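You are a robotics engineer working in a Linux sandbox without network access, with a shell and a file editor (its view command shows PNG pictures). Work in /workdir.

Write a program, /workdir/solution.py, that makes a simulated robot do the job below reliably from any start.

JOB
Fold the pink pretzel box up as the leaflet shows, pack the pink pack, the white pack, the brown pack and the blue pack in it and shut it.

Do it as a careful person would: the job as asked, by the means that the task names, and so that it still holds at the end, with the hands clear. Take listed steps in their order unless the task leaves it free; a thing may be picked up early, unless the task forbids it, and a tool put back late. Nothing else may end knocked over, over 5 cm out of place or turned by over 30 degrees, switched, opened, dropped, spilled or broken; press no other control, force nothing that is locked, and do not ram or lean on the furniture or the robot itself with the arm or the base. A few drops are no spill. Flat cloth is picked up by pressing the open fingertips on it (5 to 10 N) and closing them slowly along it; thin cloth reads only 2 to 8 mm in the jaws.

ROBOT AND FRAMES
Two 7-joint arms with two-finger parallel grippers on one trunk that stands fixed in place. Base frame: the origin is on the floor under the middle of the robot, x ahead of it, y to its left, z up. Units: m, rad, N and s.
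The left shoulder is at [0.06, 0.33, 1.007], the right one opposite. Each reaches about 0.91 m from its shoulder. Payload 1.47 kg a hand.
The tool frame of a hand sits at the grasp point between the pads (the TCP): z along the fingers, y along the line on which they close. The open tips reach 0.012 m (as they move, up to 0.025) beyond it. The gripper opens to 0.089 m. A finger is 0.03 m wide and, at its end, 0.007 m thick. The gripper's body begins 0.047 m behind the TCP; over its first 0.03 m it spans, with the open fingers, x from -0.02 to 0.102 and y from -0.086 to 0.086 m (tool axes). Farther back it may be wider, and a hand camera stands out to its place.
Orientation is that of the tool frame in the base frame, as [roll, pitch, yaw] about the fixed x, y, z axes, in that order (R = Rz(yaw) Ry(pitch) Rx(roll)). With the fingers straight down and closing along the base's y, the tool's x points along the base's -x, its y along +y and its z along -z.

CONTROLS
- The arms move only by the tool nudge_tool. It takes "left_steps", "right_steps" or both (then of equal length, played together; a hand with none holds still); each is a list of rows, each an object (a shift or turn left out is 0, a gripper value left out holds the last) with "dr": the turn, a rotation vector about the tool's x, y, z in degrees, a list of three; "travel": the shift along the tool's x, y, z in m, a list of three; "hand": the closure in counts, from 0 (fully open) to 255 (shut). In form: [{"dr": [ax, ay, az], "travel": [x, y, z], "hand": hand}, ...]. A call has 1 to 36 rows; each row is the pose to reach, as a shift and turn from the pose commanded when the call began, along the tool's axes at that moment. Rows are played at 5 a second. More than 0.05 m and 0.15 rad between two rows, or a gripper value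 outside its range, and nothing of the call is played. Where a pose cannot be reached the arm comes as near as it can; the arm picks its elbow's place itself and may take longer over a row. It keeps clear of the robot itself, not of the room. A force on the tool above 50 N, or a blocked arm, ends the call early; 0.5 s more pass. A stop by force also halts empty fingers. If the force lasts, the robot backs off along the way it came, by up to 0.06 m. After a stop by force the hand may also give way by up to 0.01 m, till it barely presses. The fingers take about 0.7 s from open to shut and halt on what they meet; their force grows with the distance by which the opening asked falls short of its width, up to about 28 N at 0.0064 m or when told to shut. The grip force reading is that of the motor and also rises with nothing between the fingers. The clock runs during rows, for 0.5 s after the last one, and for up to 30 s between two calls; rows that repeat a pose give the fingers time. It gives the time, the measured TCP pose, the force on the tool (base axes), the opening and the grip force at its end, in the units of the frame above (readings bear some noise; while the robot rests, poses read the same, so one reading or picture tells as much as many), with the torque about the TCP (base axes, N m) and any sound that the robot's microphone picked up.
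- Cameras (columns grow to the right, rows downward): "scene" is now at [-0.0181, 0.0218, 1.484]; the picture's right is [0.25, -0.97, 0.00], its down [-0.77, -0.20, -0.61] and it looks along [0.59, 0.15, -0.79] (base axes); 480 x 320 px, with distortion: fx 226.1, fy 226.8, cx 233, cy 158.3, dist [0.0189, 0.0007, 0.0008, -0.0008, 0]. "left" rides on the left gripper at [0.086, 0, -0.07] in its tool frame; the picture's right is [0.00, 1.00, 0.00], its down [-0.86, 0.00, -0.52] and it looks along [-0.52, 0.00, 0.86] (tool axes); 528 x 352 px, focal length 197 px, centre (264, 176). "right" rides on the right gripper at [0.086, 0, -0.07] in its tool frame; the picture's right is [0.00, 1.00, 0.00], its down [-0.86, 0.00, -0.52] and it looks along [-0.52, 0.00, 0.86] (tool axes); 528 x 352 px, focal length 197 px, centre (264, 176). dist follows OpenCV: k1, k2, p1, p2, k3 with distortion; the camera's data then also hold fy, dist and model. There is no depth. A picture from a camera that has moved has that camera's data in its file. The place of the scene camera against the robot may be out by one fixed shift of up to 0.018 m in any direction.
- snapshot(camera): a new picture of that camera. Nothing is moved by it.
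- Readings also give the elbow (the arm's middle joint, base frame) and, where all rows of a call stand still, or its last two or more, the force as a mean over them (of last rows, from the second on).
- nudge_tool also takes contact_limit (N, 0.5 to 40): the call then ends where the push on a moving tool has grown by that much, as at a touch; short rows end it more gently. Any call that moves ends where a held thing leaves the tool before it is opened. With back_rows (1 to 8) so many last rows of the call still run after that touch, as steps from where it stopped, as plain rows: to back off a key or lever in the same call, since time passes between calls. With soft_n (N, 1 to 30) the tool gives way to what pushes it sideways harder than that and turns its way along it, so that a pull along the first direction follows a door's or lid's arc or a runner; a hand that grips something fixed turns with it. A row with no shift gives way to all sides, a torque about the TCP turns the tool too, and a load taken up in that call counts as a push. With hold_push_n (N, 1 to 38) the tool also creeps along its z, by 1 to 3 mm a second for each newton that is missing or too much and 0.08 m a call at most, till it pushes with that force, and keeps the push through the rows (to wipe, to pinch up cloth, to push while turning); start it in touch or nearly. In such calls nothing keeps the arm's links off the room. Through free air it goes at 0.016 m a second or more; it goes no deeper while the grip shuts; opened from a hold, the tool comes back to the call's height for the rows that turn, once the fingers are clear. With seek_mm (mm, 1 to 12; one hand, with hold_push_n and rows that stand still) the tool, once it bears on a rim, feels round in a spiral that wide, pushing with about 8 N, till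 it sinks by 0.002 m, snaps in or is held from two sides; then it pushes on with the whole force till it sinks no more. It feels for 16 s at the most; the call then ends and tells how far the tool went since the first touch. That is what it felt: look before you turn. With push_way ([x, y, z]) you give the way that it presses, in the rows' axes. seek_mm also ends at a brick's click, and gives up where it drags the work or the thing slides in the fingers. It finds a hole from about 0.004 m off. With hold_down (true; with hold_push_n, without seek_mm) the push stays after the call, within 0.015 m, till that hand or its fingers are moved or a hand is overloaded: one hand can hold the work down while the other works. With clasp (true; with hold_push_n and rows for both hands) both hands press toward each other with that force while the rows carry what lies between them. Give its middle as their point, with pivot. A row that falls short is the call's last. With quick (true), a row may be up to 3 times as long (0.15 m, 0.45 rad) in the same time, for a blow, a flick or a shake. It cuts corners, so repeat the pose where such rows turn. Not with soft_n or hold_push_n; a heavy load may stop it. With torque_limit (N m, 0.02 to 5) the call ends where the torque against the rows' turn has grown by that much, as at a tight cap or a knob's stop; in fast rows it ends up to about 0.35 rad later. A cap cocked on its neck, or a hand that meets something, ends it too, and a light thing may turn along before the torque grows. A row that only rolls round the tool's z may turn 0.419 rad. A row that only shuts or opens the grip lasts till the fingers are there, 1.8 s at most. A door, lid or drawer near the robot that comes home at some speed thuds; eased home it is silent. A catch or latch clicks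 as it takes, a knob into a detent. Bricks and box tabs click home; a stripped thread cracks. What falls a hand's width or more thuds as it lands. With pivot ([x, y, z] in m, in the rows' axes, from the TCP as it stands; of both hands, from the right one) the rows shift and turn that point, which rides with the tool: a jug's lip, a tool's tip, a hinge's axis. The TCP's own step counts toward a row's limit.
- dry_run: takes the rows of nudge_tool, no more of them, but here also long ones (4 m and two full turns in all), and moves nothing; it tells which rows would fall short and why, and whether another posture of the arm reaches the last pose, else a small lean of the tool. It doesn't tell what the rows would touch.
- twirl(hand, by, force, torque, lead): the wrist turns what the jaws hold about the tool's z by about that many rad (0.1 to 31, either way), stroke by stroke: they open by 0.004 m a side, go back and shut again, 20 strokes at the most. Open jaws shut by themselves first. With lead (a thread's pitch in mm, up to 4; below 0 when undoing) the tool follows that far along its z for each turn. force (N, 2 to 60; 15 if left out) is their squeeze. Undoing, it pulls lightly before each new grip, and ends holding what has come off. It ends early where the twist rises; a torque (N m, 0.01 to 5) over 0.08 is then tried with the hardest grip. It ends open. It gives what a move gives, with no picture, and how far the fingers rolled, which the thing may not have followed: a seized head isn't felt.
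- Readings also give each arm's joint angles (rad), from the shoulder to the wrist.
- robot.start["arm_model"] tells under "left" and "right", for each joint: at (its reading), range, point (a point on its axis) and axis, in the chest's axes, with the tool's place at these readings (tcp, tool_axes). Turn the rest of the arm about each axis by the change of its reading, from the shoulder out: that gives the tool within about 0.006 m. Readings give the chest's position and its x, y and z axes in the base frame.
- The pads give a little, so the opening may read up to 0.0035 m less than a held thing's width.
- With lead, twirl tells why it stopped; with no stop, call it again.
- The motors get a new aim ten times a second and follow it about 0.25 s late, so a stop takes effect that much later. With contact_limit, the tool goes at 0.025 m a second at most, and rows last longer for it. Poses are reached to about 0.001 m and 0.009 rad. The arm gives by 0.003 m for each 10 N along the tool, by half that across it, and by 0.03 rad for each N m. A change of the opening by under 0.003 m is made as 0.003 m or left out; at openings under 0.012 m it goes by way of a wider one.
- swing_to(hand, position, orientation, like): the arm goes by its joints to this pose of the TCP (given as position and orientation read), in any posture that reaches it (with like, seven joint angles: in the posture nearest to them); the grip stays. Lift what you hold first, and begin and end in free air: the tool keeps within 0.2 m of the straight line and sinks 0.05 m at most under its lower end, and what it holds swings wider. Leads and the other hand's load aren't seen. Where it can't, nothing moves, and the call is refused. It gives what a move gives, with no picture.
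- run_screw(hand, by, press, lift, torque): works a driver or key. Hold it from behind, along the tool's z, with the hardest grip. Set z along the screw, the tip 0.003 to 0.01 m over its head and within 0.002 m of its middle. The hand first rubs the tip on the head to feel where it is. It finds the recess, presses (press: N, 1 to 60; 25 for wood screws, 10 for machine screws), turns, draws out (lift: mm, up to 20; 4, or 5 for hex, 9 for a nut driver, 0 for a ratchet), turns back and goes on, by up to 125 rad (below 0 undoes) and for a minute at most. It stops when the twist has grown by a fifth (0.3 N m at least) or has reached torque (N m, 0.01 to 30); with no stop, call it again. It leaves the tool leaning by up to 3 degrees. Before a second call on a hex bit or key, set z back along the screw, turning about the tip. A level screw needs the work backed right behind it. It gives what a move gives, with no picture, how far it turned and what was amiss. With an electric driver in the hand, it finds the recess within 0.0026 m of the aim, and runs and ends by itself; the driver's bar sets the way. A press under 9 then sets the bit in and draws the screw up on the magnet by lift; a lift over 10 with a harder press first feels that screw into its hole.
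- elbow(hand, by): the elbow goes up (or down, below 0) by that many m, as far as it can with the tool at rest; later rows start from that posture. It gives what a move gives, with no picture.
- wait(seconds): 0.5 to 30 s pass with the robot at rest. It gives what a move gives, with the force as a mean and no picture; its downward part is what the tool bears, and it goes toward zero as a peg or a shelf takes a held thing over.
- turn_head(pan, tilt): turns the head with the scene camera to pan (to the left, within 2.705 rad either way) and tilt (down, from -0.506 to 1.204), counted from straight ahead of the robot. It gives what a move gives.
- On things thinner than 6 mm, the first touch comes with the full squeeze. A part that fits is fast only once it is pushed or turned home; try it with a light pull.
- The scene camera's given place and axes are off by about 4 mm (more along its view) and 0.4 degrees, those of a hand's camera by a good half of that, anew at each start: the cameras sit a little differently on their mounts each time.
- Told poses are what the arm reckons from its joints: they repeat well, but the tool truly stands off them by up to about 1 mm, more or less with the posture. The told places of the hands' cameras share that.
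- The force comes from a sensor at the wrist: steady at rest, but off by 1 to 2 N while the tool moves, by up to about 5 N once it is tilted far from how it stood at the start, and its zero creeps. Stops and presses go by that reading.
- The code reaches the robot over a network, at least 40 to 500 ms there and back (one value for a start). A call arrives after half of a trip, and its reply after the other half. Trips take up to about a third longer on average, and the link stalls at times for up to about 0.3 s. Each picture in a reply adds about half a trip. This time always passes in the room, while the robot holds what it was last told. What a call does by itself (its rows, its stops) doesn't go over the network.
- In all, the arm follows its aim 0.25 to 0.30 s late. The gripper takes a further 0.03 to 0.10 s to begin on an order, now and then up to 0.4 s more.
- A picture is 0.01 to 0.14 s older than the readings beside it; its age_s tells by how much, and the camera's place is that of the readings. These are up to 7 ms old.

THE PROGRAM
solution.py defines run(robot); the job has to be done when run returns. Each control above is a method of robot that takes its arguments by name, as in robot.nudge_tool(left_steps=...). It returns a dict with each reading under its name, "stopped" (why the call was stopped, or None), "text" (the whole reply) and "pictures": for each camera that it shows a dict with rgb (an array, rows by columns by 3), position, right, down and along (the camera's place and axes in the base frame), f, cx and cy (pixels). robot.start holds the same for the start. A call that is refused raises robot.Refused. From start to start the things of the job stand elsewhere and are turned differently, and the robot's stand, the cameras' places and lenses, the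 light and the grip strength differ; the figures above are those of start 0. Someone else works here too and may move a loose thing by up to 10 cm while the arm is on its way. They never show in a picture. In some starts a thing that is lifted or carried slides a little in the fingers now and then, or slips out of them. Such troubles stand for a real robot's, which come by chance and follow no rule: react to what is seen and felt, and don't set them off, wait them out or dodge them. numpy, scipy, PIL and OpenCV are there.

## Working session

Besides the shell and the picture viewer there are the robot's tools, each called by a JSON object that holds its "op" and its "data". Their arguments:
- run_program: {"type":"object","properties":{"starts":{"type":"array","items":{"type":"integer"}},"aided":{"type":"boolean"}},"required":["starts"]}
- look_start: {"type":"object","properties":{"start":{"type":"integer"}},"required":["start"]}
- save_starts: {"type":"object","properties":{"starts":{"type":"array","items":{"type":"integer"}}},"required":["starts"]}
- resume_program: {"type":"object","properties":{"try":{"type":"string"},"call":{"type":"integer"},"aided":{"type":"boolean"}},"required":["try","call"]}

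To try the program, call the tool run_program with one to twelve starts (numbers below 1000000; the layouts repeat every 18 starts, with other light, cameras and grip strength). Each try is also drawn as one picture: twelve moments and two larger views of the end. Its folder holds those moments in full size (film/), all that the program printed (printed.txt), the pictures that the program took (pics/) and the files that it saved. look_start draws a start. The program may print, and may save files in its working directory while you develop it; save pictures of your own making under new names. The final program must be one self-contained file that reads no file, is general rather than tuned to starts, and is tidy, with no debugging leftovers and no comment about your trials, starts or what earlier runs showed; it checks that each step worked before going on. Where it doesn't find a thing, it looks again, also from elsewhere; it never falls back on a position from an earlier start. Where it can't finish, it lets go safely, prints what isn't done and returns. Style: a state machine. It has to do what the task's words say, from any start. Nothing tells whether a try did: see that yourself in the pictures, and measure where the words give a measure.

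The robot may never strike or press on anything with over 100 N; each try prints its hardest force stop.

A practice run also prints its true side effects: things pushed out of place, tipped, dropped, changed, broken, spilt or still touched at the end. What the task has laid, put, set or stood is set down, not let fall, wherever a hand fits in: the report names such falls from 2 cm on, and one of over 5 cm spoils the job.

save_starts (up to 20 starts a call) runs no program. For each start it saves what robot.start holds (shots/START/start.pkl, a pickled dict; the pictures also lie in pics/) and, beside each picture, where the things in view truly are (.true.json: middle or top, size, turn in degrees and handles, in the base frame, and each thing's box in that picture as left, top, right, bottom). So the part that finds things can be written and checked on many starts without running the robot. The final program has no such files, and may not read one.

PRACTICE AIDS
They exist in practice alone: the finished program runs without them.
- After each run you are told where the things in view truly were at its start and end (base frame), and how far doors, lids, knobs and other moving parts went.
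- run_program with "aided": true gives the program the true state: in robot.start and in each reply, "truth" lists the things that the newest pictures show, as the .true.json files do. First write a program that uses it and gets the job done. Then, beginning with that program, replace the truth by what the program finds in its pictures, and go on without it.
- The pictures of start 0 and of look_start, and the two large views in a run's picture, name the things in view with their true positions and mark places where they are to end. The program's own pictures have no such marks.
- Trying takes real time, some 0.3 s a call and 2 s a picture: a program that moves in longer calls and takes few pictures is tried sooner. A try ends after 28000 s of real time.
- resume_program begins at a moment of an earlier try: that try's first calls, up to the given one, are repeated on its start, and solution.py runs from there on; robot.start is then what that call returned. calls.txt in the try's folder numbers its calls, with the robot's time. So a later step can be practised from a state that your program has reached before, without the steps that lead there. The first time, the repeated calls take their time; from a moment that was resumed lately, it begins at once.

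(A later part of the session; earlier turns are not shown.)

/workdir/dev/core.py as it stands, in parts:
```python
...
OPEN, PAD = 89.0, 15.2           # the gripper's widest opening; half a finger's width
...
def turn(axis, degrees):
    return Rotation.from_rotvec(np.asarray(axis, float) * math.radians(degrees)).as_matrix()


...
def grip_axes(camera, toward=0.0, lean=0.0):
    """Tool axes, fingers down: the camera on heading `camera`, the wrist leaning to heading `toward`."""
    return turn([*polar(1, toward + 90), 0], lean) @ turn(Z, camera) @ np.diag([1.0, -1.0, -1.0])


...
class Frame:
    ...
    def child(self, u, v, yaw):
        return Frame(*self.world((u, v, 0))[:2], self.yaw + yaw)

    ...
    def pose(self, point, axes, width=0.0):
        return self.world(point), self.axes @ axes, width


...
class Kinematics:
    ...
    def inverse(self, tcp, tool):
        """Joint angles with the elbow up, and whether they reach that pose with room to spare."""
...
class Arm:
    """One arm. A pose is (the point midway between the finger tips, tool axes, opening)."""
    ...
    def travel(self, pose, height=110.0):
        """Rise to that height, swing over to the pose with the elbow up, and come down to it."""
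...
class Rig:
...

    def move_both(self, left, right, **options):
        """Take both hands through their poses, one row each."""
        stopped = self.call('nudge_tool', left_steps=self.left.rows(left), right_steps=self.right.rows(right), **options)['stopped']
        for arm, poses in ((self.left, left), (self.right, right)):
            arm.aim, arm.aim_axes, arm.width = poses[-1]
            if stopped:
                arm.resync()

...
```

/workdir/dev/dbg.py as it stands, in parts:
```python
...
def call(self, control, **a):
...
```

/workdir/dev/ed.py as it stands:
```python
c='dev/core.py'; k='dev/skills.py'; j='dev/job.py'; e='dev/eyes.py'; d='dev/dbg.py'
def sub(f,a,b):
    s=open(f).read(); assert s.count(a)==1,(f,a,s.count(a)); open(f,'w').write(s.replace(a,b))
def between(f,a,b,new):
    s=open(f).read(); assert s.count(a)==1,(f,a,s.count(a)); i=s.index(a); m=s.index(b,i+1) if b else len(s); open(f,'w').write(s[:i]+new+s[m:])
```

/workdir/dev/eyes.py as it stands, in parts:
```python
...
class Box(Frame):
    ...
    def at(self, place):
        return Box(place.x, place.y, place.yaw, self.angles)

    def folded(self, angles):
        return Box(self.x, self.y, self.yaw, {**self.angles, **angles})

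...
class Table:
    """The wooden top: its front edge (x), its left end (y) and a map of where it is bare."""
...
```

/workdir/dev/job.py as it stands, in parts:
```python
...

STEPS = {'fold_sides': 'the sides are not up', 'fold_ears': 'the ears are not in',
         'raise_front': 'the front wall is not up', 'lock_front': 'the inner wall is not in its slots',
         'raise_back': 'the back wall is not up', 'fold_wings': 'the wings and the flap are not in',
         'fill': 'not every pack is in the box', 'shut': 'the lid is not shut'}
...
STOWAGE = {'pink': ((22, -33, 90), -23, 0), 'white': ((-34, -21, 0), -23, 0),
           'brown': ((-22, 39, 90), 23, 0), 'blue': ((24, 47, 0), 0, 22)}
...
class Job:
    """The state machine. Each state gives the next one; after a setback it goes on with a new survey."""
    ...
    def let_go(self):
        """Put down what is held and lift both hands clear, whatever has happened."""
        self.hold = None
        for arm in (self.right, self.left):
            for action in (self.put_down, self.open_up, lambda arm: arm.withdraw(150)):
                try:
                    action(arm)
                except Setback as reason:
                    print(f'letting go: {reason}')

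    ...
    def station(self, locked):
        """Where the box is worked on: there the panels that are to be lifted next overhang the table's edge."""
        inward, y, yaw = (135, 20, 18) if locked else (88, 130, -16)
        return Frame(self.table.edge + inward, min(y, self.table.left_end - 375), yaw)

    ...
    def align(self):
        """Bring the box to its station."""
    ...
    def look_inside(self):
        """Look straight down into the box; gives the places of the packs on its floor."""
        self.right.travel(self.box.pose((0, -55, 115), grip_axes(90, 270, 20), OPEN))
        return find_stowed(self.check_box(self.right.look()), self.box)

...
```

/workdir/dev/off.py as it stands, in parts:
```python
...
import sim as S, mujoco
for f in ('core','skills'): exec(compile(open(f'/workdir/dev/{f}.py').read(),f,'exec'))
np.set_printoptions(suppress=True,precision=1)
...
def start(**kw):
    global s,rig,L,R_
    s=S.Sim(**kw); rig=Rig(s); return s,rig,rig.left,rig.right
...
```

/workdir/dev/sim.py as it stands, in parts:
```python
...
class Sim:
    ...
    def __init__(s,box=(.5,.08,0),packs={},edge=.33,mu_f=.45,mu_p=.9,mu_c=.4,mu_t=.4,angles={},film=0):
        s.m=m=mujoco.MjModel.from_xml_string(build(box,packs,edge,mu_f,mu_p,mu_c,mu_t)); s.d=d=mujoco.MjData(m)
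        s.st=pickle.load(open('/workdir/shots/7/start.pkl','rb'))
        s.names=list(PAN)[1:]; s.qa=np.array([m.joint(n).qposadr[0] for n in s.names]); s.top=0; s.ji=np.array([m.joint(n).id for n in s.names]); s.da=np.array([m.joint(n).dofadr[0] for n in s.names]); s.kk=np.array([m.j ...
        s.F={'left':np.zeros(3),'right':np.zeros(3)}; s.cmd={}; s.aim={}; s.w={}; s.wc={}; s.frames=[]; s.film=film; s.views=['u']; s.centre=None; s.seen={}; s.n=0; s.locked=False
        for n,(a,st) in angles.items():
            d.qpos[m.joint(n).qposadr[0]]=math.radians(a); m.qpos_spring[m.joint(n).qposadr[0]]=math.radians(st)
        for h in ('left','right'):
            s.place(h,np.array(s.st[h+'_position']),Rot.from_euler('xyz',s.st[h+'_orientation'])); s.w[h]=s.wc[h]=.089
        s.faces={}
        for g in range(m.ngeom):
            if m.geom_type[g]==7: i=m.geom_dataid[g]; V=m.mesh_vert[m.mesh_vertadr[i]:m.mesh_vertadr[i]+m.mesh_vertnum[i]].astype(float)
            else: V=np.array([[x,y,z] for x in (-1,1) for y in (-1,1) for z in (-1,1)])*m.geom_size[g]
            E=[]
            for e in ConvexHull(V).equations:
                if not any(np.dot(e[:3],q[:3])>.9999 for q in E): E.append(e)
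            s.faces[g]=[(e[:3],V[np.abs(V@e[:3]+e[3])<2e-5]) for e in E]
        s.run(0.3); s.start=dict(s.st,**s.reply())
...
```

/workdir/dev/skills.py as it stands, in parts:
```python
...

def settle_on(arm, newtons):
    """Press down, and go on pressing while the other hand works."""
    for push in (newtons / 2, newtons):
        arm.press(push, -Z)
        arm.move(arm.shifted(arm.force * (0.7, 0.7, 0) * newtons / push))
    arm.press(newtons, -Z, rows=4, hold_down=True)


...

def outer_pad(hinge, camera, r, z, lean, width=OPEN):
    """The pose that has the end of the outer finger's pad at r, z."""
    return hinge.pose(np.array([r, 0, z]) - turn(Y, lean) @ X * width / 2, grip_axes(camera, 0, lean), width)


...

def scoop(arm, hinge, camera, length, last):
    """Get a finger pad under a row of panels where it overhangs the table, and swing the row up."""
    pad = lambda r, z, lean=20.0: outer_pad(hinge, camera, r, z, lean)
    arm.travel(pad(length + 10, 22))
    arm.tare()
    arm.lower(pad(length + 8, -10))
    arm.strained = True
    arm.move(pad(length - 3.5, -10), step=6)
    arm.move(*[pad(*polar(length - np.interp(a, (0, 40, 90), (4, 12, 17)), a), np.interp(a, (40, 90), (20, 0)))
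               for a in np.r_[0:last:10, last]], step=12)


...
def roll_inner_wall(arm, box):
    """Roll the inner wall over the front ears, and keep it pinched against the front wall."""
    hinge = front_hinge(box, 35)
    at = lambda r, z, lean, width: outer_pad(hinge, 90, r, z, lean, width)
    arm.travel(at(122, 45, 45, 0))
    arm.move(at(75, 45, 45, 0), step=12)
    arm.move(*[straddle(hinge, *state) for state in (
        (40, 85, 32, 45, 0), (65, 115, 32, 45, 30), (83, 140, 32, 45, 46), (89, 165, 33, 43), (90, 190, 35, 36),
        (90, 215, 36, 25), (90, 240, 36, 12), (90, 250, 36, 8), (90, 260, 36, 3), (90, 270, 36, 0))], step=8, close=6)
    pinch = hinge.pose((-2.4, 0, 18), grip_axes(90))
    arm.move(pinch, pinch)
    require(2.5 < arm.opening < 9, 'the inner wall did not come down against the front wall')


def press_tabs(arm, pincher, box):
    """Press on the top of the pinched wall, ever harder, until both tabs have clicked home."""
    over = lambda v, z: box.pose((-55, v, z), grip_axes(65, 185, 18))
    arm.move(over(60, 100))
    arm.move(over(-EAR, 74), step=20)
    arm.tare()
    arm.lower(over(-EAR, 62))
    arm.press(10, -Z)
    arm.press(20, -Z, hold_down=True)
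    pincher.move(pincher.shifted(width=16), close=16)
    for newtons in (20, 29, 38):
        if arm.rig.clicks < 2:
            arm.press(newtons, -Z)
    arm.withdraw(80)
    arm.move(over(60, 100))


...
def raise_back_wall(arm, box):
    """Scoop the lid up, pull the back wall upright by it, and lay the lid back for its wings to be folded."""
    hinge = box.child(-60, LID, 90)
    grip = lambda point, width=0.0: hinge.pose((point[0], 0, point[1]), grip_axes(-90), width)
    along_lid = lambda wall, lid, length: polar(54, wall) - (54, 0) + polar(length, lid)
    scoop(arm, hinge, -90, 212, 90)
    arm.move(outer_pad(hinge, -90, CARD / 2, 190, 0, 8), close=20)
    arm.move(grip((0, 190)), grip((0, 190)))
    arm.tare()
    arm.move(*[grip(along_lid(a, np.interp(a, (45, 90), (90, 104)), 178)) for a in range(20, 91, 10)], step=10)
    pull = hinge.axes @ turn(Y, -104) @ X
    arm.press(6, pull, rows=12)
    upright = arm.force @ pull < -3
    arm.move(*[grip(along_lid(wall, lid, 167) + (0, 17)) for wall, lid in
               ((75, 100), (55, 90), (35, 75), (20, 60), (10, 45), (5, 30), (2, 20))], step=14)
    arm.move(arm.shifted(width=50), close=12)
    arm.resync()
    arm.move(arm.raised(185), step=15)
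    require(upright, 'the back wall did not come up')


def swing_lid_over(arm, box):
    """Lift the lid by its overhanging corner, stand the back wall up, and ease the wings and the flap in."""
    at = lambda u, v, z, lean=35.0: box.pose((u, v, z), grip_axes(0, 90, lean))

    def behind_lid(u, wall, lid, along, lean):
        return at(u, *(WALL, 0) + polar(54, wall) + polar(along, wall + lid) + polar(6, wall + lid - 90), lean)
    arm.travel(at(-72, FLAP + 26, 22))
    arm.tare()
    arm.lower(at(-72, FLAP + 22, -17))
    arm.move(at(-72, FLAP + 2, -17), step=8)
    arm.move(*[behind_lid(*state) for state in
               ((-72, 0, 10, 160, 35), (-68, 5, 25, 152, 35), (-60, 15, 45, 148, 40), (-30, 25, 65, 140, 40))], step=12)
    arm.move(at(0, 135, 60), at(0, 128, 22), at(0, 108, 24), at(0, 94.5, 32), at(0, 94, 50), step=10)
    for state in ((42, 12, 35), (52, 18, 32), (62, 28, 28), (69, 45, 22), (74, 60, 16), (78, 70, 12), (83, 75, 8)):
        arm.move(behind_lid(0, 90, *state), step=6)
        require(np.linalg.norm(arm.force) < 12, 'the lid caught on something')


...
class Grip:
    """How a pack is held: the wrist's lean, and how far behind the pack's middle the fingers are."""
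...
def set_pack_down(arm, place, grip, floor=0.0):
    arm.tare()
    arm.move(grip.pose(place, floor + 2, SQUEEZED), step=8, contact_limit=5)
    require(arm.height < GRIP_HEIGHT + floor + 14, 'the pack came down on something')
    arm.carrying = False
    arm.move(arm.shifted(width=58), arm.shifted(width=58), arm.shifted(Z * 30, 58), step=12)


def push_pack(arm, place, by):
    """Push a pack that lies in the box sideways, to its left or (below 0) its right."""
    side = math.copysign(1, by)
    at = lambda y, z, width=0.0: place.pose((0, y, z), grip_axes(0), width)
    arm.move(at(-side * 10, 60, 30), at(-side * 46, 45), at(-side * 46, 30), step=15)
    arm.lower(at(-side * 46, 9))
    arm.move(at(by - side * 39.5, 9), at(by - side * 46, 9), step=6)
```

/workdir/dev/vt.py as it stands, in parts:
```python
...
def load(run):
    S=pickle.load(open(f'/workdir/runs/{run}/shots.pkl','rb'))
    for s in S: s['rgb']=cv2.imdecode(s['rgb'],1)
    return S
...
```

```bash
cd /workdir && python3 - <<'EOF'
exec(open('dev/ed.py').read())
sub(k,'''def outer_pad(hinge, camera, r, z, lean, width=OPEN):
    """The pose that has the end of the outer finger's pad at r, z."""
    return hinge.pose(np.array([r, 0, z]) - turn(Y, lean) @ X * width / 2, grip_axes(camera, 0, lean), width)
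''','''def outer_pad(hinge, camera, r, z, lean, width=OPEN, nod=0.0):
    """The pose that has the end of the outer finger's pad at r, z. `nod` tips the wrist towards the camera's side."""
    axes = grip_axes(camera, 0, lean) @ turn(Y, -nod)
    return hinge.pose(np.array([r, 0, z]) - turn(Y, lean) @ X * width / 2, axes, width)
''')
sub(k,'''def scoop(arm, hinge, camera, length, last):''','''def scoop(arm, hinge, camera, length, last, nod=0.0):''')
sub(k,'''    pad = lambda r, z, lean=20.0: outer_pad(hinge, camera, r, z, lean)''','''    pad = lambda r, z, lean=20.0: outer_pad(hinge, camera, r, z, lean, nod=nod * lean / 20)''')
sub(k,"scoop(arm, hinge, -90, 212, 90)","scoop(arm, hinge, -90, 212, 90, NOD)")
sub(k,'''def outer_pad(''','''NOD = 15.0                       # keeps the left wrist clear of its shoulder at the lid's near corner


def outer_pad(''')
sub(k,"    at = lambda u, v, z, lean=35.0: box.pose((u, v, z), grip_axes(0, 90, lean))","    at = lambda u, v, z, lean=35.0: box.pose((u, v, z), grip_axes(0, 90, lean) @ turn(Y, NOD * u / 72))")
sub(k,'''did not come down against the front wall')
''','''did not come down against the front wall')
    arm.rig.call('elbow', hand=arm.hand, by=-0.08)
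''')
sub(k,"box.pose((-55, v, z), grip_axes(65, 185, 18))","box.pose((-58, v, z), grip_axes(65, 185, 18))")
EOF
cat > dev/reach.py <<'EOF'
# dry-runs every state with a perfect mock robot and reports joint margins by my own IK
import pickle,sys,collections
for f in ('core','eyes','skills','job'): exec(open(f'/workdir/dev/{f}.py').read())
st=pickle.load(open('/workdir/shots/7/start.pkl','rb'))
def require(*a): pass
class Mock:
    Refused=KeyError
    def __init__(s): s.start=dict(st); s.r={k:v for k,v in st.items()}; s.out=collections.OrderedDict()
    def put(s,h,p,R,w=None,check=True):
        s.r[h+'_position']=p/1000; s.r[h+'_orientation']=Rotation.from_matrix(R).as_euler('xyz')
        if w is not None: s.r[h+'_width']=w/1000
        if not check: return
        K=getattr(job,h).kinematics; q,ok=K.inverse(p,R); f=sys._getframe(2); names=[]
        while f: names.append(f.f_code.co_name); f=f.f_back
        names=[n for n in names if n not in('call','move','lower','travel','press','withdraw','glide','<module>','move_both','settle_on','apply')]
        m=np.minimum(q-K.range[:,0],K.range[:,1]-q); o=s.out.setdefault((h[0],names[0],names[-1]),[9,0,9,9])
        if m.min()<o[0]: o[0],o[1]=m.min(),m.argmin()+1
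        o[2]=min(o[2],abs(q[5])); o[3]=min(o[3],q[3])
    def nudge_tool(s,**a):
        for h in('left','right'):
            if h+'_steps' in a:
                p=np.array(s.r[h+'_position'])*1000; R=Rotation.from_euler('xyz',s.r[h+'_orientation']).as_matrix(); rows=a[h+'_steps']
                for i,r in enumerate(rows): s.put(h,p+R@np.array(r['travel'])*1000,R@turn(r['dr'],1),OPEN*(1-r['hand']/255),check=(len(rows)-1-i)%2==0)
        return s.r
    def swing_to(s,hand,position,orientation,like): s.put(hand,np.array(position)*1000,Rotation.from_euler('xyz',orientation).as_matrix()); return s.r
    def elbow(s,**a): return s.r
Arm.look=lambda s:None
def fit_box(box,*a,**k): return box
def read_fold(box,s,name): return box.folded({name:90})
def find_stowed(*a): return []
for edge,yl in eval(sys.argv[1]):
    m=Mock(); job=Job(m); job.table=Table.__new__(Table); job.table.edge,job.table.left_end=edge,yl
    job.box=job.box.at(job.station(False))
    for step in ('fold_sides','fold_ears','raise_front','lock_front','raise_back','fold_wings','fill','shut'):
        if step=='raise_back': job.align(); job.box=job.box.at(job.station(True))
        if step=='fill':
            for n,(spot,push,behind) in STOWAGE.items(): g=job.box.child(*spot); job.right.travel(Grip(0,behind).pose(g,66,50)); set_pack_down(job.right,g,Grip(0,behind)); push and push_pack(job.right,g,push)
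            job.look_inside(); job.todo.pop(0); continue
        if step=='shut': job.box=job.box.folded({'lid':0})
        getattr(job,step)()
    print(edge,yl)
    for k,o in m.out.items():
        if o[0]<0.13 or o[2]<0.22 or o[3]<0.9: print('  ',*k,f'margin {o[0]:.2f} (j{o[1]}) q6 {o[2]:.2f} q4min {o[3]:.2f}')
EOF
time python3 dev/reach.py "[(280,450),(280,660),(360,550),(450,450),(450,660)]"
```

```text
Traceback (most recent call last):
  File "/workdir/dev/reach.py", line 35, in <module>
    if step=='raise_back': job.align(); job.box=job.box.at(job.station(True))
                           ~~~~~~~~~^^
  File "<string>", line 263, in align
  File "<string>", line 138, in search_box
AttributeError: 'NoneType' object has no attribute 'plan'

real	0m0.587s
user	0m0.746s
sys	0m0.032s
```

```bash
cd /workdir && ls dev && wc -l dev/core.py dev/eyes.py dev/skills.py dev/job.py dev/dbg.py && cat dev/core.py
```

```text
aid.py
base.py
core.py
dbg.py
ed.py
eyes.py
fit.py
geo.py
head.py
job.py
k.py
kin.py
lg.sh
maps.py
mk.sh
mont.py
off.py
old
ortho.py
reach.py
show.py
sim.py
skills.py
t1.py
t2.py
vt.py
  296 dev/core.py
  362 dev/eyes.py
  323 dev/skills.py
  410 dev/job.py
   99 dev/dbg.py
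 1490 total
"""Fold the pretzel box as its leaflet shows, pack the four packs into it and shut it.

One hand pins the card while the other folds it. Everything is found with the hand cameras, by fitting
a model of the box to the pictures. Lengths are in mm and angles in degrees.
"""
import math
import re

import cv2
import numpy as np
from scipy.spatial.transform import Rotation

X, Y, Z = np.eye(3)
TABLE = 740.0                    # height of the table top
OPEN, PAD = 89.0, 15.2           # the gripper's widest opening; half a finger's width
GIVE = 0.55                      # how far the arm yields, in mm per newton
CARD, PACK = 1.6, (74.0, 52.0, 21.0)
SIDE, WALL, EAR, LID, FLAP, WING = 83.5, 87.1, 84.8, 141.1, 308.0, 80.0   # creases, from the floor's middle
SIDES, ENDS = {'far': 1, 'near': -1}, {'back': 1, 'front': -1}


class Setback(Exception):
    """Something did not come out as it should have."""


def require(condition, otherwise):
    if not condition:
        raise Setback(otherwise)


# ---------------------------------------------------------------- geometry

def turn(axis, degrees):
    return Rotation.from_rotvec(np.asarray(axis, float) * math.radians(degrees)).as_matrix()


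def polar(length, degrees):
    return length * np.array([math.cos(math.radians(degrees)), math.sin(math.radians(degrees))])


def wrapped(degrees):
    return (degrees + 180) % 360 - 180


def heading(vector):
    return math.degrees(math.atan2(vector[1], vector[0]))


def grip_axes(camera, toward=0.0, lean=0.0):
    """Tool axes, fingers down: the camera on heading `camera`, the wrist leaning to heading `toward`."""
    return turn([*polar(1, toward + 90), 0], lean) @ turn(Z, camera) @ np.diag([1.0, -1.0, -1.0])


def tip_reach(width):
    """How far the finger tips stand out beyond the TCP; they swing on an arc."""
    return math.sqrt(55.0 ** 2 - (width / 2 - 9.0) ** 2) - 29.8


class Frame:
    """A place on the table and a heading."""

    def __init__(self, x, y, yaw):
        self.x, self.y, self.yaw = x, y, yaw
        self.origin, self.axes = np.array([x, y, TABLE]), turn(Z, yaw)

    def world(self, point):
        return self.origin + np.asarray(point, float) @ self.axes.T

    def local(self, point):
        return (np.asarray(point, float) - self.origin) @ self.axes

    def child(self, u, v, yaw):
        return Frame(*self.world((u, v, 0))[:2], self.yaw + yaw)

    def toward(self, other, share):
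        return Frame(*(self.origin + share * (other.origin - self.origin))[:2], self.yaw + share * (other.yaw - self.yaw))

    def distance(self, other):
        return float(np.linalg.norm(self.origin - other.origin))

    def near(self, other, distance, degrees):
        return self.distance(other) < distance and abs(self.yaw - other.yaw) < degrees

    def pose(self, point, axes, width=0.0):
        return self.world(point), self.axes @ axes, width


BASE = Frame(0.0, 0.0, 0.0)


# ---------------------------------------------------------------- the arms

class Kinematics:
    def __init__(self, start, hand):
        model, chest = start['arm_model'][hand], np.array(start['chest position'])
        self.rest, self.range = np.array(model['at']), np.array(model['range'])
        self.points = (np.array(model['point']) + chest) * 1000
        self.axes = np.array(model['axis']) / np.linalg.norm(model['axis'], axis=1)[:, None]
        self.tcp = (np.array(model['tcp']) + chest) * 1000
        self.tool = np.array(model['tool_axes']).T
        self.shoulder, self.sign = self.points[0], np.sign(self.axes[0, 2])

    def forward(self, q):
        turns = Rotation.from_rotvec(self.axes * (q - self.rest)[:, None]).as_matrix()
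        R, t, points, axes = np.eye(3), np.zeros(3), np.empty((7, 3)), np.empty((7, 3))
        for i in range(7):
            points[i], axes[i] = R @ self.points[i] + t, R @ self.axes[i]
            t, R = t + R @ (self.points[i] - turns[i] @ self.points[i]), R @ turns[i]
        return R @ self.tcp + t, R @ self.tool, points, axes

    def inverse(self, tcp, tool):
        """Joint angles with the elbow up, and whether they reach that pose with room to spare."""
        bearing = math.radians(heading(tcp - self.shoulder))
        q = np.array([self.sign * bearing, 0.3, 0.0, 1.8, 0.0, 1.0, 0.0])
        roll = self.forward(q)[1].T @ tool
        q[6] = self.sign * math.atan2(roll[1, 0] - roll[0, 1], roll[0, 0] + roll[1, 1])
        free = [0, 1, 3, 4, 5, 6]
        for _ in range(60):
            t, R, points, axes = self.forward(q)
            miss = np.r_[tcp - t, 300 * Rotation.from_matrix(tool @ R.T).as_rotvec()]
            if np.linalg.norm(miss) < 0.2:
                break
            J = np.vstack([np.cross(axes, t - points).T, 300 * axes.T])[:, free]
            dq = np.linalg.solve(J.T @ J + 400 * np.eye(6), J.T @ miss)
            q[free] += dq / max(1, np.abs(dq).max() / 0.4)
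        q[6] = (q[6] + math.pi) % (2 * math.pi) - math.pi
        spare = np.minimum(q - self.range[:, 0], self.range[:, 1] - q).min()
        return q, np.linalg.norm(miss) < 1 and spare > 0.08 and q[3] > 0.7


class Arm:
    """One arm. A pose is (the point midway between the finger tips, tool axes, opening)."""

    def __init__(self, rig, hand):
        self.rig, self.hand = rig, hand
        self.kinematics = Kinematics(rig.robot.start, hand)
        self.width, self.zero, self.mount = min(self.opening, OPEN), np.zeros(3), np.zeros(6)
        self.carrying = False
        self.resync()

    def reading(self, name):
        return np.array(self.rig.reply[self.hand + '_' + name])

    @property
    def axes(self):
        return Rotation.from_euler('xyz', self.reading('orientation')).as_matrix()

    @property
    def opening(self):
        return float(self.reading('width')) * 1000

    @property
    def tip(self):
        return self.reading('position') * 1000 + self.axes[:, 2] * tip_reach(self.width)

    @property
    def height(self):
        return self.tip[2] - TABLE

    @property
    def force(self):
        return self.reading('wrist_force') - self.zero

    def tare(self):
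        self.zero = self.reading('wrist_force')

    def resync(self):
        """Take the measured pose for the commanded one, as the robot does after a stop."""
        self.aim, self.aim_axes, self.strained = self.tip, self.axes, False

    def shifted(self, by=0.0, width=None):
        return self.aim + by, self.aim_axes, self.width if width is None else width

    def raised(self, height):
        return self.shifted(Z * max(0.0, TABLE + height - self.aim[2]))

    def is_at(self, pose):
        return np.linalg.norm(self.tip - pose[0]) < 12 and np.linalg.norm(self.axes - pose[1]) < 0.1

    def reaches(self, pose):
        tip, R, width = pose
        return self.kinematics.inverse(tip - R[:, 2] * tip_reach(width), R)[1]

    def rows(self, poses):
        tcp = self.aim - self.aim_axes[:, 2] * tip_reach(self.width)
        return [{'travel': ((tip - R[:, 2] * tip_reach(width) - tcp) @ self.aim_axes / 1000).tolist(),
                 'dr': Rotation.from_matrix(self.aim_axes.T @ R).as_rotvec(degrees=True).tolist(),
                 'hand': int(round(255 * np.clip(1 - width / OPEN, 0, 1)))} for tip, R, width in poses]

    def subdivide(self, poses, step, spin, close):
        out, (p0, R0, w0) = [], self.shifted()
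        for p1, R1, w1 in poses:
            twist = Rotation.from_matrix(R0.T @ R1).as_rotvec(degrees=True)
            n = math.ceil(max(1, np.linalg.norm(p1 - p0) / step, np.linalg.norm(twist) / spin, abs(w1 - w0) / close))
            out += [(p0 + (p1 - p0) * k, R0 @ turn(twist, k), w0 + (w1 - w0) * k) for k in np.arange(1, n + 1) / n]
            p0, R0, w0 = p1, R1, w1
        return out

    def move(self, *poses, step=35.0, spin=7.0, close=25.0, **options):
        """Go through the poses. Gives False if a touch ended the move, which takes a `contact_limit`."""
        poses = self.subdivide(poses, step, spin, close)
        while poses:
            batch = poses[:36]
            stopped = self.rig.call('nudge_tool', **{self.hand + '_steps': self.rows(batch)}, **options)['stopped']
            row = re.search(r'row (\d+)', stopped or '')
            played = int(np.clip(int(row.group(1)), 1, len(batch))) if row else len(batch)
            self.aim, self.aim_axes, self.width = batch[played - 1]
            miss = 0 if self.strained else np.linalg.norm(self.tip - self.aim) - np.linalg.norm(self.force)
            if stopped or miss > 4:
                self.resync()
            if not stopped:
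                require(miss < 15, f'the {self.hand} arm fell short')
            elif 'left the tool' in stopped:
                require(not self.carrying, f'the {self.hand} hand lost what it held')
                played = min(played, max(len(poses) - 1, 1))
            else:
                require('contact_limit' in options, f'the {self.hand} arm was stopped: {stopped}')
                return False
            poses = poses[played:]
        return True

    def lower(self, *poses):
        """Go gently through what should be free air."""
        require(self.move(*poses, step=10, contact_limit=6), f'the {self.hand} hand met something on its way')

    def press(self, newtons, way, rows=8, **options):
        """Creep along `way` until the tool pushes with that force."""
        self.strained = True
        self.move(*[self.shifted()] * rows, hold_push_n=float(np.clip(newtons - self.zero @ way, 1, 38)),
                  push_way=(way @ self.aim_axes).tolist(), **options)
        self.aim = self.aim + way * ((self.tip - self.aim - GIVE * self.force) @ way)

    def withdraw(self, height=110.0):
        """Ease off whatever the hand presses on and go straight up."""
        tip = self.tip
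        self.strained = True
        self.move((tip, self.aim_axes, self.width), (tip + Z * 25, self.aim_axes, self.width), step=6)
        self.resync()
        self.move(self.raised(height))

    def glide(self, pose):
        """Go to the pose in a straight line, turning the way round that keeps the wrist off its stop."""
        (p0, R0, _), (p1, R1, width) = self.shifted(), pose
        bearings = [heading(p - self.kinematics.shoulder) for p in (p0, p1)]
        swing = np.diff([bearing + wrapped(heading(R[:, 0]) - bearing) for bearing, R in zip(bearings, (R0, R1))])[0]
        tilt = Rotation.from_matrix((turn(Z, swing) @ R0).T @ R1).as_rotvec(degrees=True)
        shares = np.linspace(0, 1, 2 + int(abs(swing) / 45))[1:]
        self.move(*[(p0 + (p1 - p0) * k, turn(Z, swing * k) @ R0 @ turn(tilt, k), width) for k in shares], spin=8)

    def travel(self, pose, height=110.0):
        """Rise to that height, swing over to the pose with the elbow up, and come down to it."""
        tip, R, width = pose
        if self.aim[2] < TABLE + height - 5:
            self.move(self.raised(height))
        over = tip + Z * max(0.0, TABLE + height - tip[2])
        tcp = over - R[:, 2] * tip_reach(self.width)
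        try:
            stopped = self.rig.call('swing_to', hand=self.hand, position=(tcp / 1000).tolist(),
                                    orientation=Rotation.from_matrix(R).as_euler('xyz').tolist(),
                                    like=self.kinematics.inverse(tcp, R)[0].tolist())['stopped']
        except Setback:
            self.glide((over, R, self.width))
        else:
            self.resync()
            require(not stopped, f'the {self.hand} arm was stopped: {stopped}')
            self.aim, self.aim_axes = over, R
        if over[2] > tip[2] or abs(width - self.width) > 1:
            self.move(pose, close=45)

    def look(self):
        return Sight(self.rig.call('snapshot', camera=self.hand)['pictures'][self.hand], self.mount)


class Rig:
    """The robot, its latest readings and the number of clicks heard."""

    def __init__(self, robot):
        self.robot, self.reply, self.clicks = robot, robot.start, 0
        self.left, self.right = Arm(self, 'left'), Arm(self, 'right')

    def move_both(self, left, right, **options):
        """Take both hands through their poses, one row each."""
        stopped = self.call('nudge_tool', left_steps=self.left.rows(left), right_steps=self.right.rows(right), **options)['stopped']
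        for arm, poses in ((self.left, left), (self.right, right)):
            arm.aim, arm.aim_axes, arm.width = poses[-1]
            if stopped:
                arm.resync()

    def call(self, control, **arguments):
        try:
            reply = getattr(self.robot, control)(**arguments)
        except self.robot.Refused as refusal:
            raise Setback(f'{control} was refused: {refusal}') from refusal
        self.clicks += str(reply.get('heard')).count('click')
        self.reply = {**self.reply, 'stopped': None, **reply}
        return self.reply
```

```bash
cd /workdir && cat dev/skills.py
```

```text
# ---------------------------------------------------------------- holding and moving the box

def settle_on(arm, newtons):
    """Press down, and go on pressing while the other hand works."""
    for push in (newtons / 2, newtons):
        arm.press(push, -Z)
        arm.move(arm.shifted(arm.force * (0.7, 0.7, 0) * newtons / push))
    arm.press(newtons, -Z, rows=4, hold_down=True)


class Hold:
    """A way of pinning the box: which hand presses where, how it stands and how hard it presses."""

    def __init__(self, hand, point, axes, width, newtons):
        self.hand, self.point, self.axes, self.width, self.newtons = hand, np.array(point), axes, width, newtons

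    def over(self, box, height):
        return box.pose(self.point + Z * height, self.axes, self.width)

    def apply(self, arm, box):
        arm.move(self.over(box, max(70 - self.point[2], 22)))
        arm.tare()
        arm.lower(self.over(box, 6))
        settle_on(arm, self.newtons)
        require(-15 < arm.height - self.point[2] < 6, f'the {self.hand} hand did not come down on the card')


FLOOR_FRONT = Hold('right', (0, -45, 3), grip_axes(0, 270, 35), 0, 28)
FLOOR_BACK = Hold('left', (0, 45, 3), grip_axes(0, 90, 30), 0, 28)
BACK_EARS = Hold('left', (0, 88, 53), grip_axes(90), OPEN, 16)
FLOOR_MIDDLE = Hold('right', (40, -10, 1), grip_axes(0, 290, 8), 0, 30)
LID_FLAT = Hold('right', (0, 185, 3), grip_axes(0, 270, 25), 0, 25)
WALL_TOP = Hold('right', (0, -94.5, 54), grip_axes(270, 270, 12), OPEN, 12)


def drag(rig, box, goal):
    """Slide the open blank under the tips of both hands, which go a little further since they slip."""
    def at(arm, place, z):
        if arm is rig.left:
            return place.world((0, 200, z)), grip_axes(0), 0.0
        return place.world((0, -170, z)), grip_axes(10, 190, lean), 0.0
    for lean in (0, 15, 30):
        if all(rig.right.reaches(at(rig.right, place, z)) for place in (box, goal) for z in (0, 110)):
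            break
    arms = (rig.left, rig.right)
    for arm in arms:
        arm.travel(at(arm, box, 22))
        arm.tare()
        arm.lower(at(arm, box, 6))
    for arm in arms:
        arm.press(8, -Z, hold_down=True)
    way = max(8, *(np.linalg.norm(at(arm, goal, 0)[0] - at(arm, box, 0)[0]) for arm in arms))
    places = [box.toward(goal, share) for share in np.linspace(0, 1.15 + 5 / way, min(36, 4 + int(way / 10)))]
    rig.move_both(*[[at(arm, place, arm.aim[2] - TABLE) for place in places] for arm in arms], hold_push_n=8)
    for arm in arms:
        arm.withdraw()


def at_front_wall(box, z, width):
    return box.pose((0, -EAR, z), grip_axes(0), width)


def grip_front_wall(arm, box):
    arm.travel(at_front_wall(box, 70, 34))
    arm.tare()
    arm.lower(at_front_wall(box, 25, 34))
    arm.move(at_front_wall(box, 25, 0), at_front_wall(box, 25, 0), close=12)
    require(2.5 < arm.opening < 9, 'the front wall is not in the fingers')


def slide_by_front_wall(arm, box, goal):
    arm.move(*[at_front_wall(box.toward(goal, share), 26, 0) for share in np.linspace(0, 1, 5)],
             at_front_wall(goal, 24.5, 0), step=10, spin=2.5)


def release_front_wall(arm):
    arm.move(arm.shifted(width=30), close=10)
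    arm.move(arm.raised(110))


# ---------------------------------------------------------------- folding
# A `hinge` is a frame on a crease with x along the flat panel; r is the distance out from that crease.

NOD = 15.0                       # keeps the left wrist clear of its shoulder at the lid's near corner


def outer_pad(hinge, camera, r, z, lean, width=OPEN, nod=0.0):
    """The pose that has the end of the outer finger's pad at r, z. `nod` tips the wrist towards the camera's side."""
    axes = grip_axes(camera, 0, lean) @ turn(Y, -nod)
    return hinge.pose(np.array([r, 0, z]) - turn(Y, lean) @ X * width / 2, axes, width)


def against_panel(length, degrees):
    """Where the end of an upright finger stands (r, z) when it holds a panel at that angle."""
    cos, sin = polar(1, degrees)
    if degrees <= 90:
        overlap = np.interp(degrees, (0, 30, 50, 70, 90), (0, 0, 2, 7, 14))
        return np.array([length * cos + CARD / 2 * sin, length * sin - overlap])
    return np.array([(length - 14) * cos + CARD / 2 * sin, (length - 14) * sin + CARD / 2 * (1 - cos)])


def fold_panel(arm, hinge, camera, length, last, overhang=False, narrow=OPEN):
    """Carry a flat panel's edge up on a finger pad, and push the panel over to `last`, since card springs back."""
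    lean = 6 if overhang else 4
    at = lambda r, z: outer_pad(hinge, camera, r, z, lean, np.interp(r, (-20, 15), (narrow, OPEN)))
    arm.travel(at(length + 7, 18))
    arm.tare()
    if overhang:
        arm.lower(at(length + 7, -4), at(length + 3, -4))
    else:
        arm.move(at(length + 5, 6), at(length + 4, 2), step=6)
        arm.press(3.5, -Z)
    arm.press(6, hinge.axes @ -X, rows=10)
    off_edge = lambda point: (point - at(length, 0)[0]) @ hinge.axes
    if not overhang and off_edge(arm.tip)[0] > -8:
        arm.press(14, -Z)
    offset = np.array([max(off_edge(arm.aim)[0], -10), off_edge(arm.tip)[2]])
    arm.move(*[at(*against_panel(length, a) + offset * np.interp(a, (45, 100), (1, 0)))
               for a in np.r_[0:40:4.5, 44:last:8, last]])
    arm.move(*[at(*against_panel(length, a)) for a in np.arange(last, 85, -15)], at(14, length - 5), at(16, length + 25))
    arm.resync()


def fold_ear(arm, box, side, end):
    """Sweep an ear round its crease into the box."""
    def at(degrees, lift=0.0):
        along, inward = polar(42, degrees)
        u = 92 - inward + np.interp(degrees, (40, 85), (PAD, -PAD))
        z = np.interp(degrees, (20, 90, 150), (12, 30, 22))
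        return box.pose((SIDES[side] * u, ENDS[end] * (EAR + along + 13), z + lift), grip_axes(0))
    arm.travel(at(-45, 60), height=90)
    arm.move(at(-45), step=15)
    arm.move(*[at(a) for a in np.linspace(-25, 168, 22)], step=12)
    arm.move(at(135), at(120, 65), step=15)


def straighten_side(arm, box, side):
    """Push a side that has sagged outward upright again."""
    at = lambda u, z: box.pose((SIDES[side] * (u + PAD), -50, z), grip_axes(0))
    arm.travel(at(124, 85), height=90)
    arm.move(at(124, 36), step=20)
    arm.move(at(86, 36), at(104, 40), step=10)
    arm.move(at(108, 90))


def scoop(arm, hinge, camera, length, last, nod=0.0):
    """Get a finger pad under a row of panels where it overhangs the table, and swing the row up."""
    pad = lambda r, z, lean=20.0: outer_pad(hinge, camera, r, z, lean, nod=nod * lean / 20)
    arm.travel(pad(length + 10, 22))
    arm.tare()
    arm.lower(pad(length + 8, -10))
    arm.strained = True
    arm.move(pad(length - 3.5, -10), step=6)
    arm.move(*[pad(*polar(length - np.interp(a, (0, 40, 90), (4, 12, 17)), a), np.interp(a, (40, 90), (20, 0)))
               for a in np.r_[0:last:10, last]], step=12)


def front_hinge(box, u=0.0):
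    return box.child(u, -WALL, -90)


def raise_front_wall(arm, box):
    hinge = front_hinge(box, -64)
    scoop(arm, hinge, 90, 112, 102)
    arm.move(outer_pad(hinge, 90, 10, 95, 0), outer_pad(hinge, 90, 45, 88, 0), outer_pad(hinge, 90, 100, 80, 0),
             outer_pad(hinge, 90, 110, 130, 0), step=15)
    arm.resync()


def straddle(hinge, wall, inner, along, lean, width=None):
    """The inner finger's tip on the inner wall and the outer one's on the front wall, which stand at these angles."""
    tip = polar(54, wall) + polar(4.7, wall + min(inner - wall - 12, 90)) + polar(along, inner)
    tip += polar(CARD / 2, inner - 90) + (0, CARD / 2)
    normal, across = polar(1, wall - 90), polar(1, -lean)
    if width is None:
        width = (CARD / 2 - (tip - (0, CARD / 2)) @ normal) / (across @ normal)
    return outer_pad(hinge, 90, *(tip + across * width), lean, width)


def roll_inner_wall(arm, box):
    """Roll the inner wall over the front ears, and keep it pinched against the front wall."""
    hinge = front_hinge(box, 35)
    at = lambda r, z, lean, width: outer_pad(hinge, 90, r, z, lean, width)
    arm.travel(at(122, 45, 45, 0))
    arm.move(at(75, 45, 45, 0), step=12)
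    arm.move(*[straddle(hinge, *state) for state in (
        (40, 85, 32, 45, 0), (65, 115, 32, 45, 30), (83, 140, 32, 45, 46), (89, 165, 33, 43), (90, 190, 35, 36),
        (90, 215, 36, 25), (90, 240, 36, 12), (90, 250, 36, 8), (90, 260, 36, 3), (90, 270, 36, 0))], step=8, close=6)
    pinch = hinge.pose((-2.4, 0, 18), grip_axes(90))
    arm.move(pinch, pinch)
    require(2.5 < arm.opening < 9, 'the inner wall did not come down against the front wall')
    arm.rig.call('elbow', hand=arm.hand, by=-0.08)


def press_tabs(arm, pincher, box):
    """Press on the top of the pinched wall, ever harder, until both tabs have clicked home."""
    over = lambda v, z: box.pose((-58, v, z), grip_axes(65, 185, 18))
    arm.move(over(60, 100))
    arm.move(over(-EAR, 74), step=20)
    arm.tare()
    arm.lower(over(-EAR, 62))
    arm.press(10, -Z)
    arm.press(20, -Z, hold_down=True)
    pincher.move(pincher.shifted(width=16), close=16)
    for newtons in (20, 29, 38):
        if arm.rig.clicks < 2:
            arm.press(newtons, -Z)
    arm.withdraw(80)
    arm.move(over(60, 100))


def tuck_ear(arm, box, side):
    """Push a back ear flat against its side, so that it springs back no further than square."""
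    def at(degrees, z=24.0):
        along, across = polar(45, degrees)
        return box.pose((SIDES[side] * (85 - across / 2), 86.5 + along + PAD, z), grip_axes(90), across + 9)
    arm.travel(at(60, 85), height=85)
    arm.move(at(60), step=15)
    arm.move(*[at(a) for a in range(70, 181, 10)], step=10, close=8)
    arm.move(*[at(a) for a in (160, 130, 100, 80)], at(80, 85), step=15, close=15)


def raise_back_wall(arm, box):
    """Scoop the lid up, pull the back wall upright by it, and lay the lid back for its wings to be folded."""
    hinge = box.child(-60, LID, 90)
    grip = lambda point, width=0.0: hinge.pose((point[0], 0, point[1]), grip_axes(-90), width)
    along_lid = lambda wall, lid, length: polar(54, wall) - (54, 0) + polar(length, lid)
    scoop(arm, hinge, -90, 212, 90, NOD)
    arm.move(outer_pad(hinge, -90, CARD / 2, 190, 0, 8), close=20)
    arm.move(grip((0, 190)), grip((0, 190)))
    arm.tare()
    arm.move(*[grip(along_lid(a, np.interp(a, (45, 90), (90, 104)), 178)) for a in range(20, 91, 10)], step=10)
    pull = hinge.axes @ turn(Y, -104) @ X
    arm.press(6, pull, rows=12)
    upright = arm.force @ pull < -3
    arm.move(*[grip(along_lid(wall, lid, 167) + (0, 17)) for wall, lid in
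               ((75, 100), (55, 90), (35, 75), (20, 60), (10, 45), (5, 30), (2, 20))], step=14)
    arm.move(arm.shifted(width=50), close=12)
    arm.resync()
    arm.move(arm.raised(185), step=15)
    require(upright, 'the back wall did not come up')


def swing_lid_over(arm, box):
    """Lift the lid by its overhanging corner, stand the back wall up, and ease the wings and the flap in."""
    at = lambda u, v, z, lean=35.0: box.pose((u, v, z), grip_axes(0, 90, lean) @ turn(Y, NOD * u / 72))

    def behind_lid(u, wall, lid, along, lean):
        return at(u, *(WALL, 0) + polar(54, wall) + polar(along, wall + lid) + polar(6, wall + lid - 90), lean)
    arm.travel(at(-72, FLAP + 26, 22))
    arm.tare()
    arm.lower(at(-72, FLAP + 22, -17))
    arm.move(at(-72, FLAP + 2, -17), step=8)
    arm.move(*[behind_lid(*state) for state in
               ((-72, 0, 10, 160, 35), (-68, 5, 25, 152, 35), (-60, 15, 45, 148, 40), (-30, 25, 65, 140, 40))], step=12)
    arm.move(at(0, 135, 60), at(0, 128, 22), at(0, 108, 24), at(0, 94.5, 32), at(0, 94, 50), step=10)
    for state in ((42, 12, 35), (52, 18, 32), (62, 28, 28), (69, 45, 22), (74, 60, 16), (78, 70, 12), (83, 75, 8)):
        arm.move(behind_lid(0, 90, *state), step=6)
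        require(np.linalg.norm(arm.force) < 12, 'the lid caught on something')


def press_lid_home(arm, box):
    at = lambda v, z: box.pose((0, v, z), grip_axes(0))
    arm.move(at(-20, 70), at(-55, 68), step=8)
    arm.tare()
    arm.press(8, -Z, rows=12)
    shut = arm.height < 58
    arm.withdraw()
    require(shut, 'the lid did not go down')


# ---------------------------------------------------------------- handling the packs
# A pack's frame has x along its length; the fingers close across it.

GRIP_HEIGHT, SQUEEZED = 10.0, PACK[1] - 3


class Grip:
    """How a pack is held: the wrist's lean, and how far behind the pack's middle the fingers are."""

    def __init__(self, lean=0.0, behind=0.0):
        self.lean, self.behind = lean, behind

    def pose(self, place, lift, width):
        z = GRIP_HEIGHT + lift + 5 * math.sin(math.radians(self.lean))
        return place.pose((-self.behind, 0, z), grip_axes(0, 180, self.lean), width)

    def suits(self, arm, place):
        return all(arm.reaches(self.pose(place, lift, SQUEEZED)) for lift in (0, 100))


def take_pack(arm, place, grip):
    arm.move(grip.pose(place, 20, 64), close=40)
    arm.tare()
    arm.move(grip.pose(place, 0, 64), step=6, contact_limit=4)
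    require(arm.height < PACK[2] - 3, 'a finger came down on the pack')
    arm.move(arm.shifted(width=SQUEEZED), arm.shifted(width=SQUEEZED), close=8)
    require(abs(arm.opening - PACK[1]) < 2.2, 'the pack is not in the fingers')
    arm.carrying = True


def carry_pack(arm, place, grip, lift):
    arm.move(arm.raised(GRIP_HEIGHT + lift), step=20)
    arm.glide(grip.pose(place, lift, SQUEEZED))


def set_pack_down(arm, place, grip, floor=0.0):
    arm.tare()
    arm.move(grip.pose(place, floor + 2, SQUEEZED), step=8, contact_limit=5)
    require(arm.height < GRIP_HEIGHT + floor + 14, 'the pack came down on something')
    arm.carrying = False
    arm.move(arm.shifted(width=58), arm.shifted(width=58), arm.shifted(Z * 30, 58), step=12)


def push_pack(arm, place, by):
    """Push a pack that lies in the box sideways, to its left or (below 0) its right."""
    side = math.copysign(1, by)
    at = lambda y, z, width=0.0: place.pose((0, y, z), grip_axes(0), width)
    arm.move(at(-side * 10, 60, 30), at(-side * 46, 45), at(-side * 46, 30), step=15)
    arm.lower(at(-side * 46, 9))
    arm.move(at(by - side * 39.5, 9), at(by - side * 46, 9), step=6)
```

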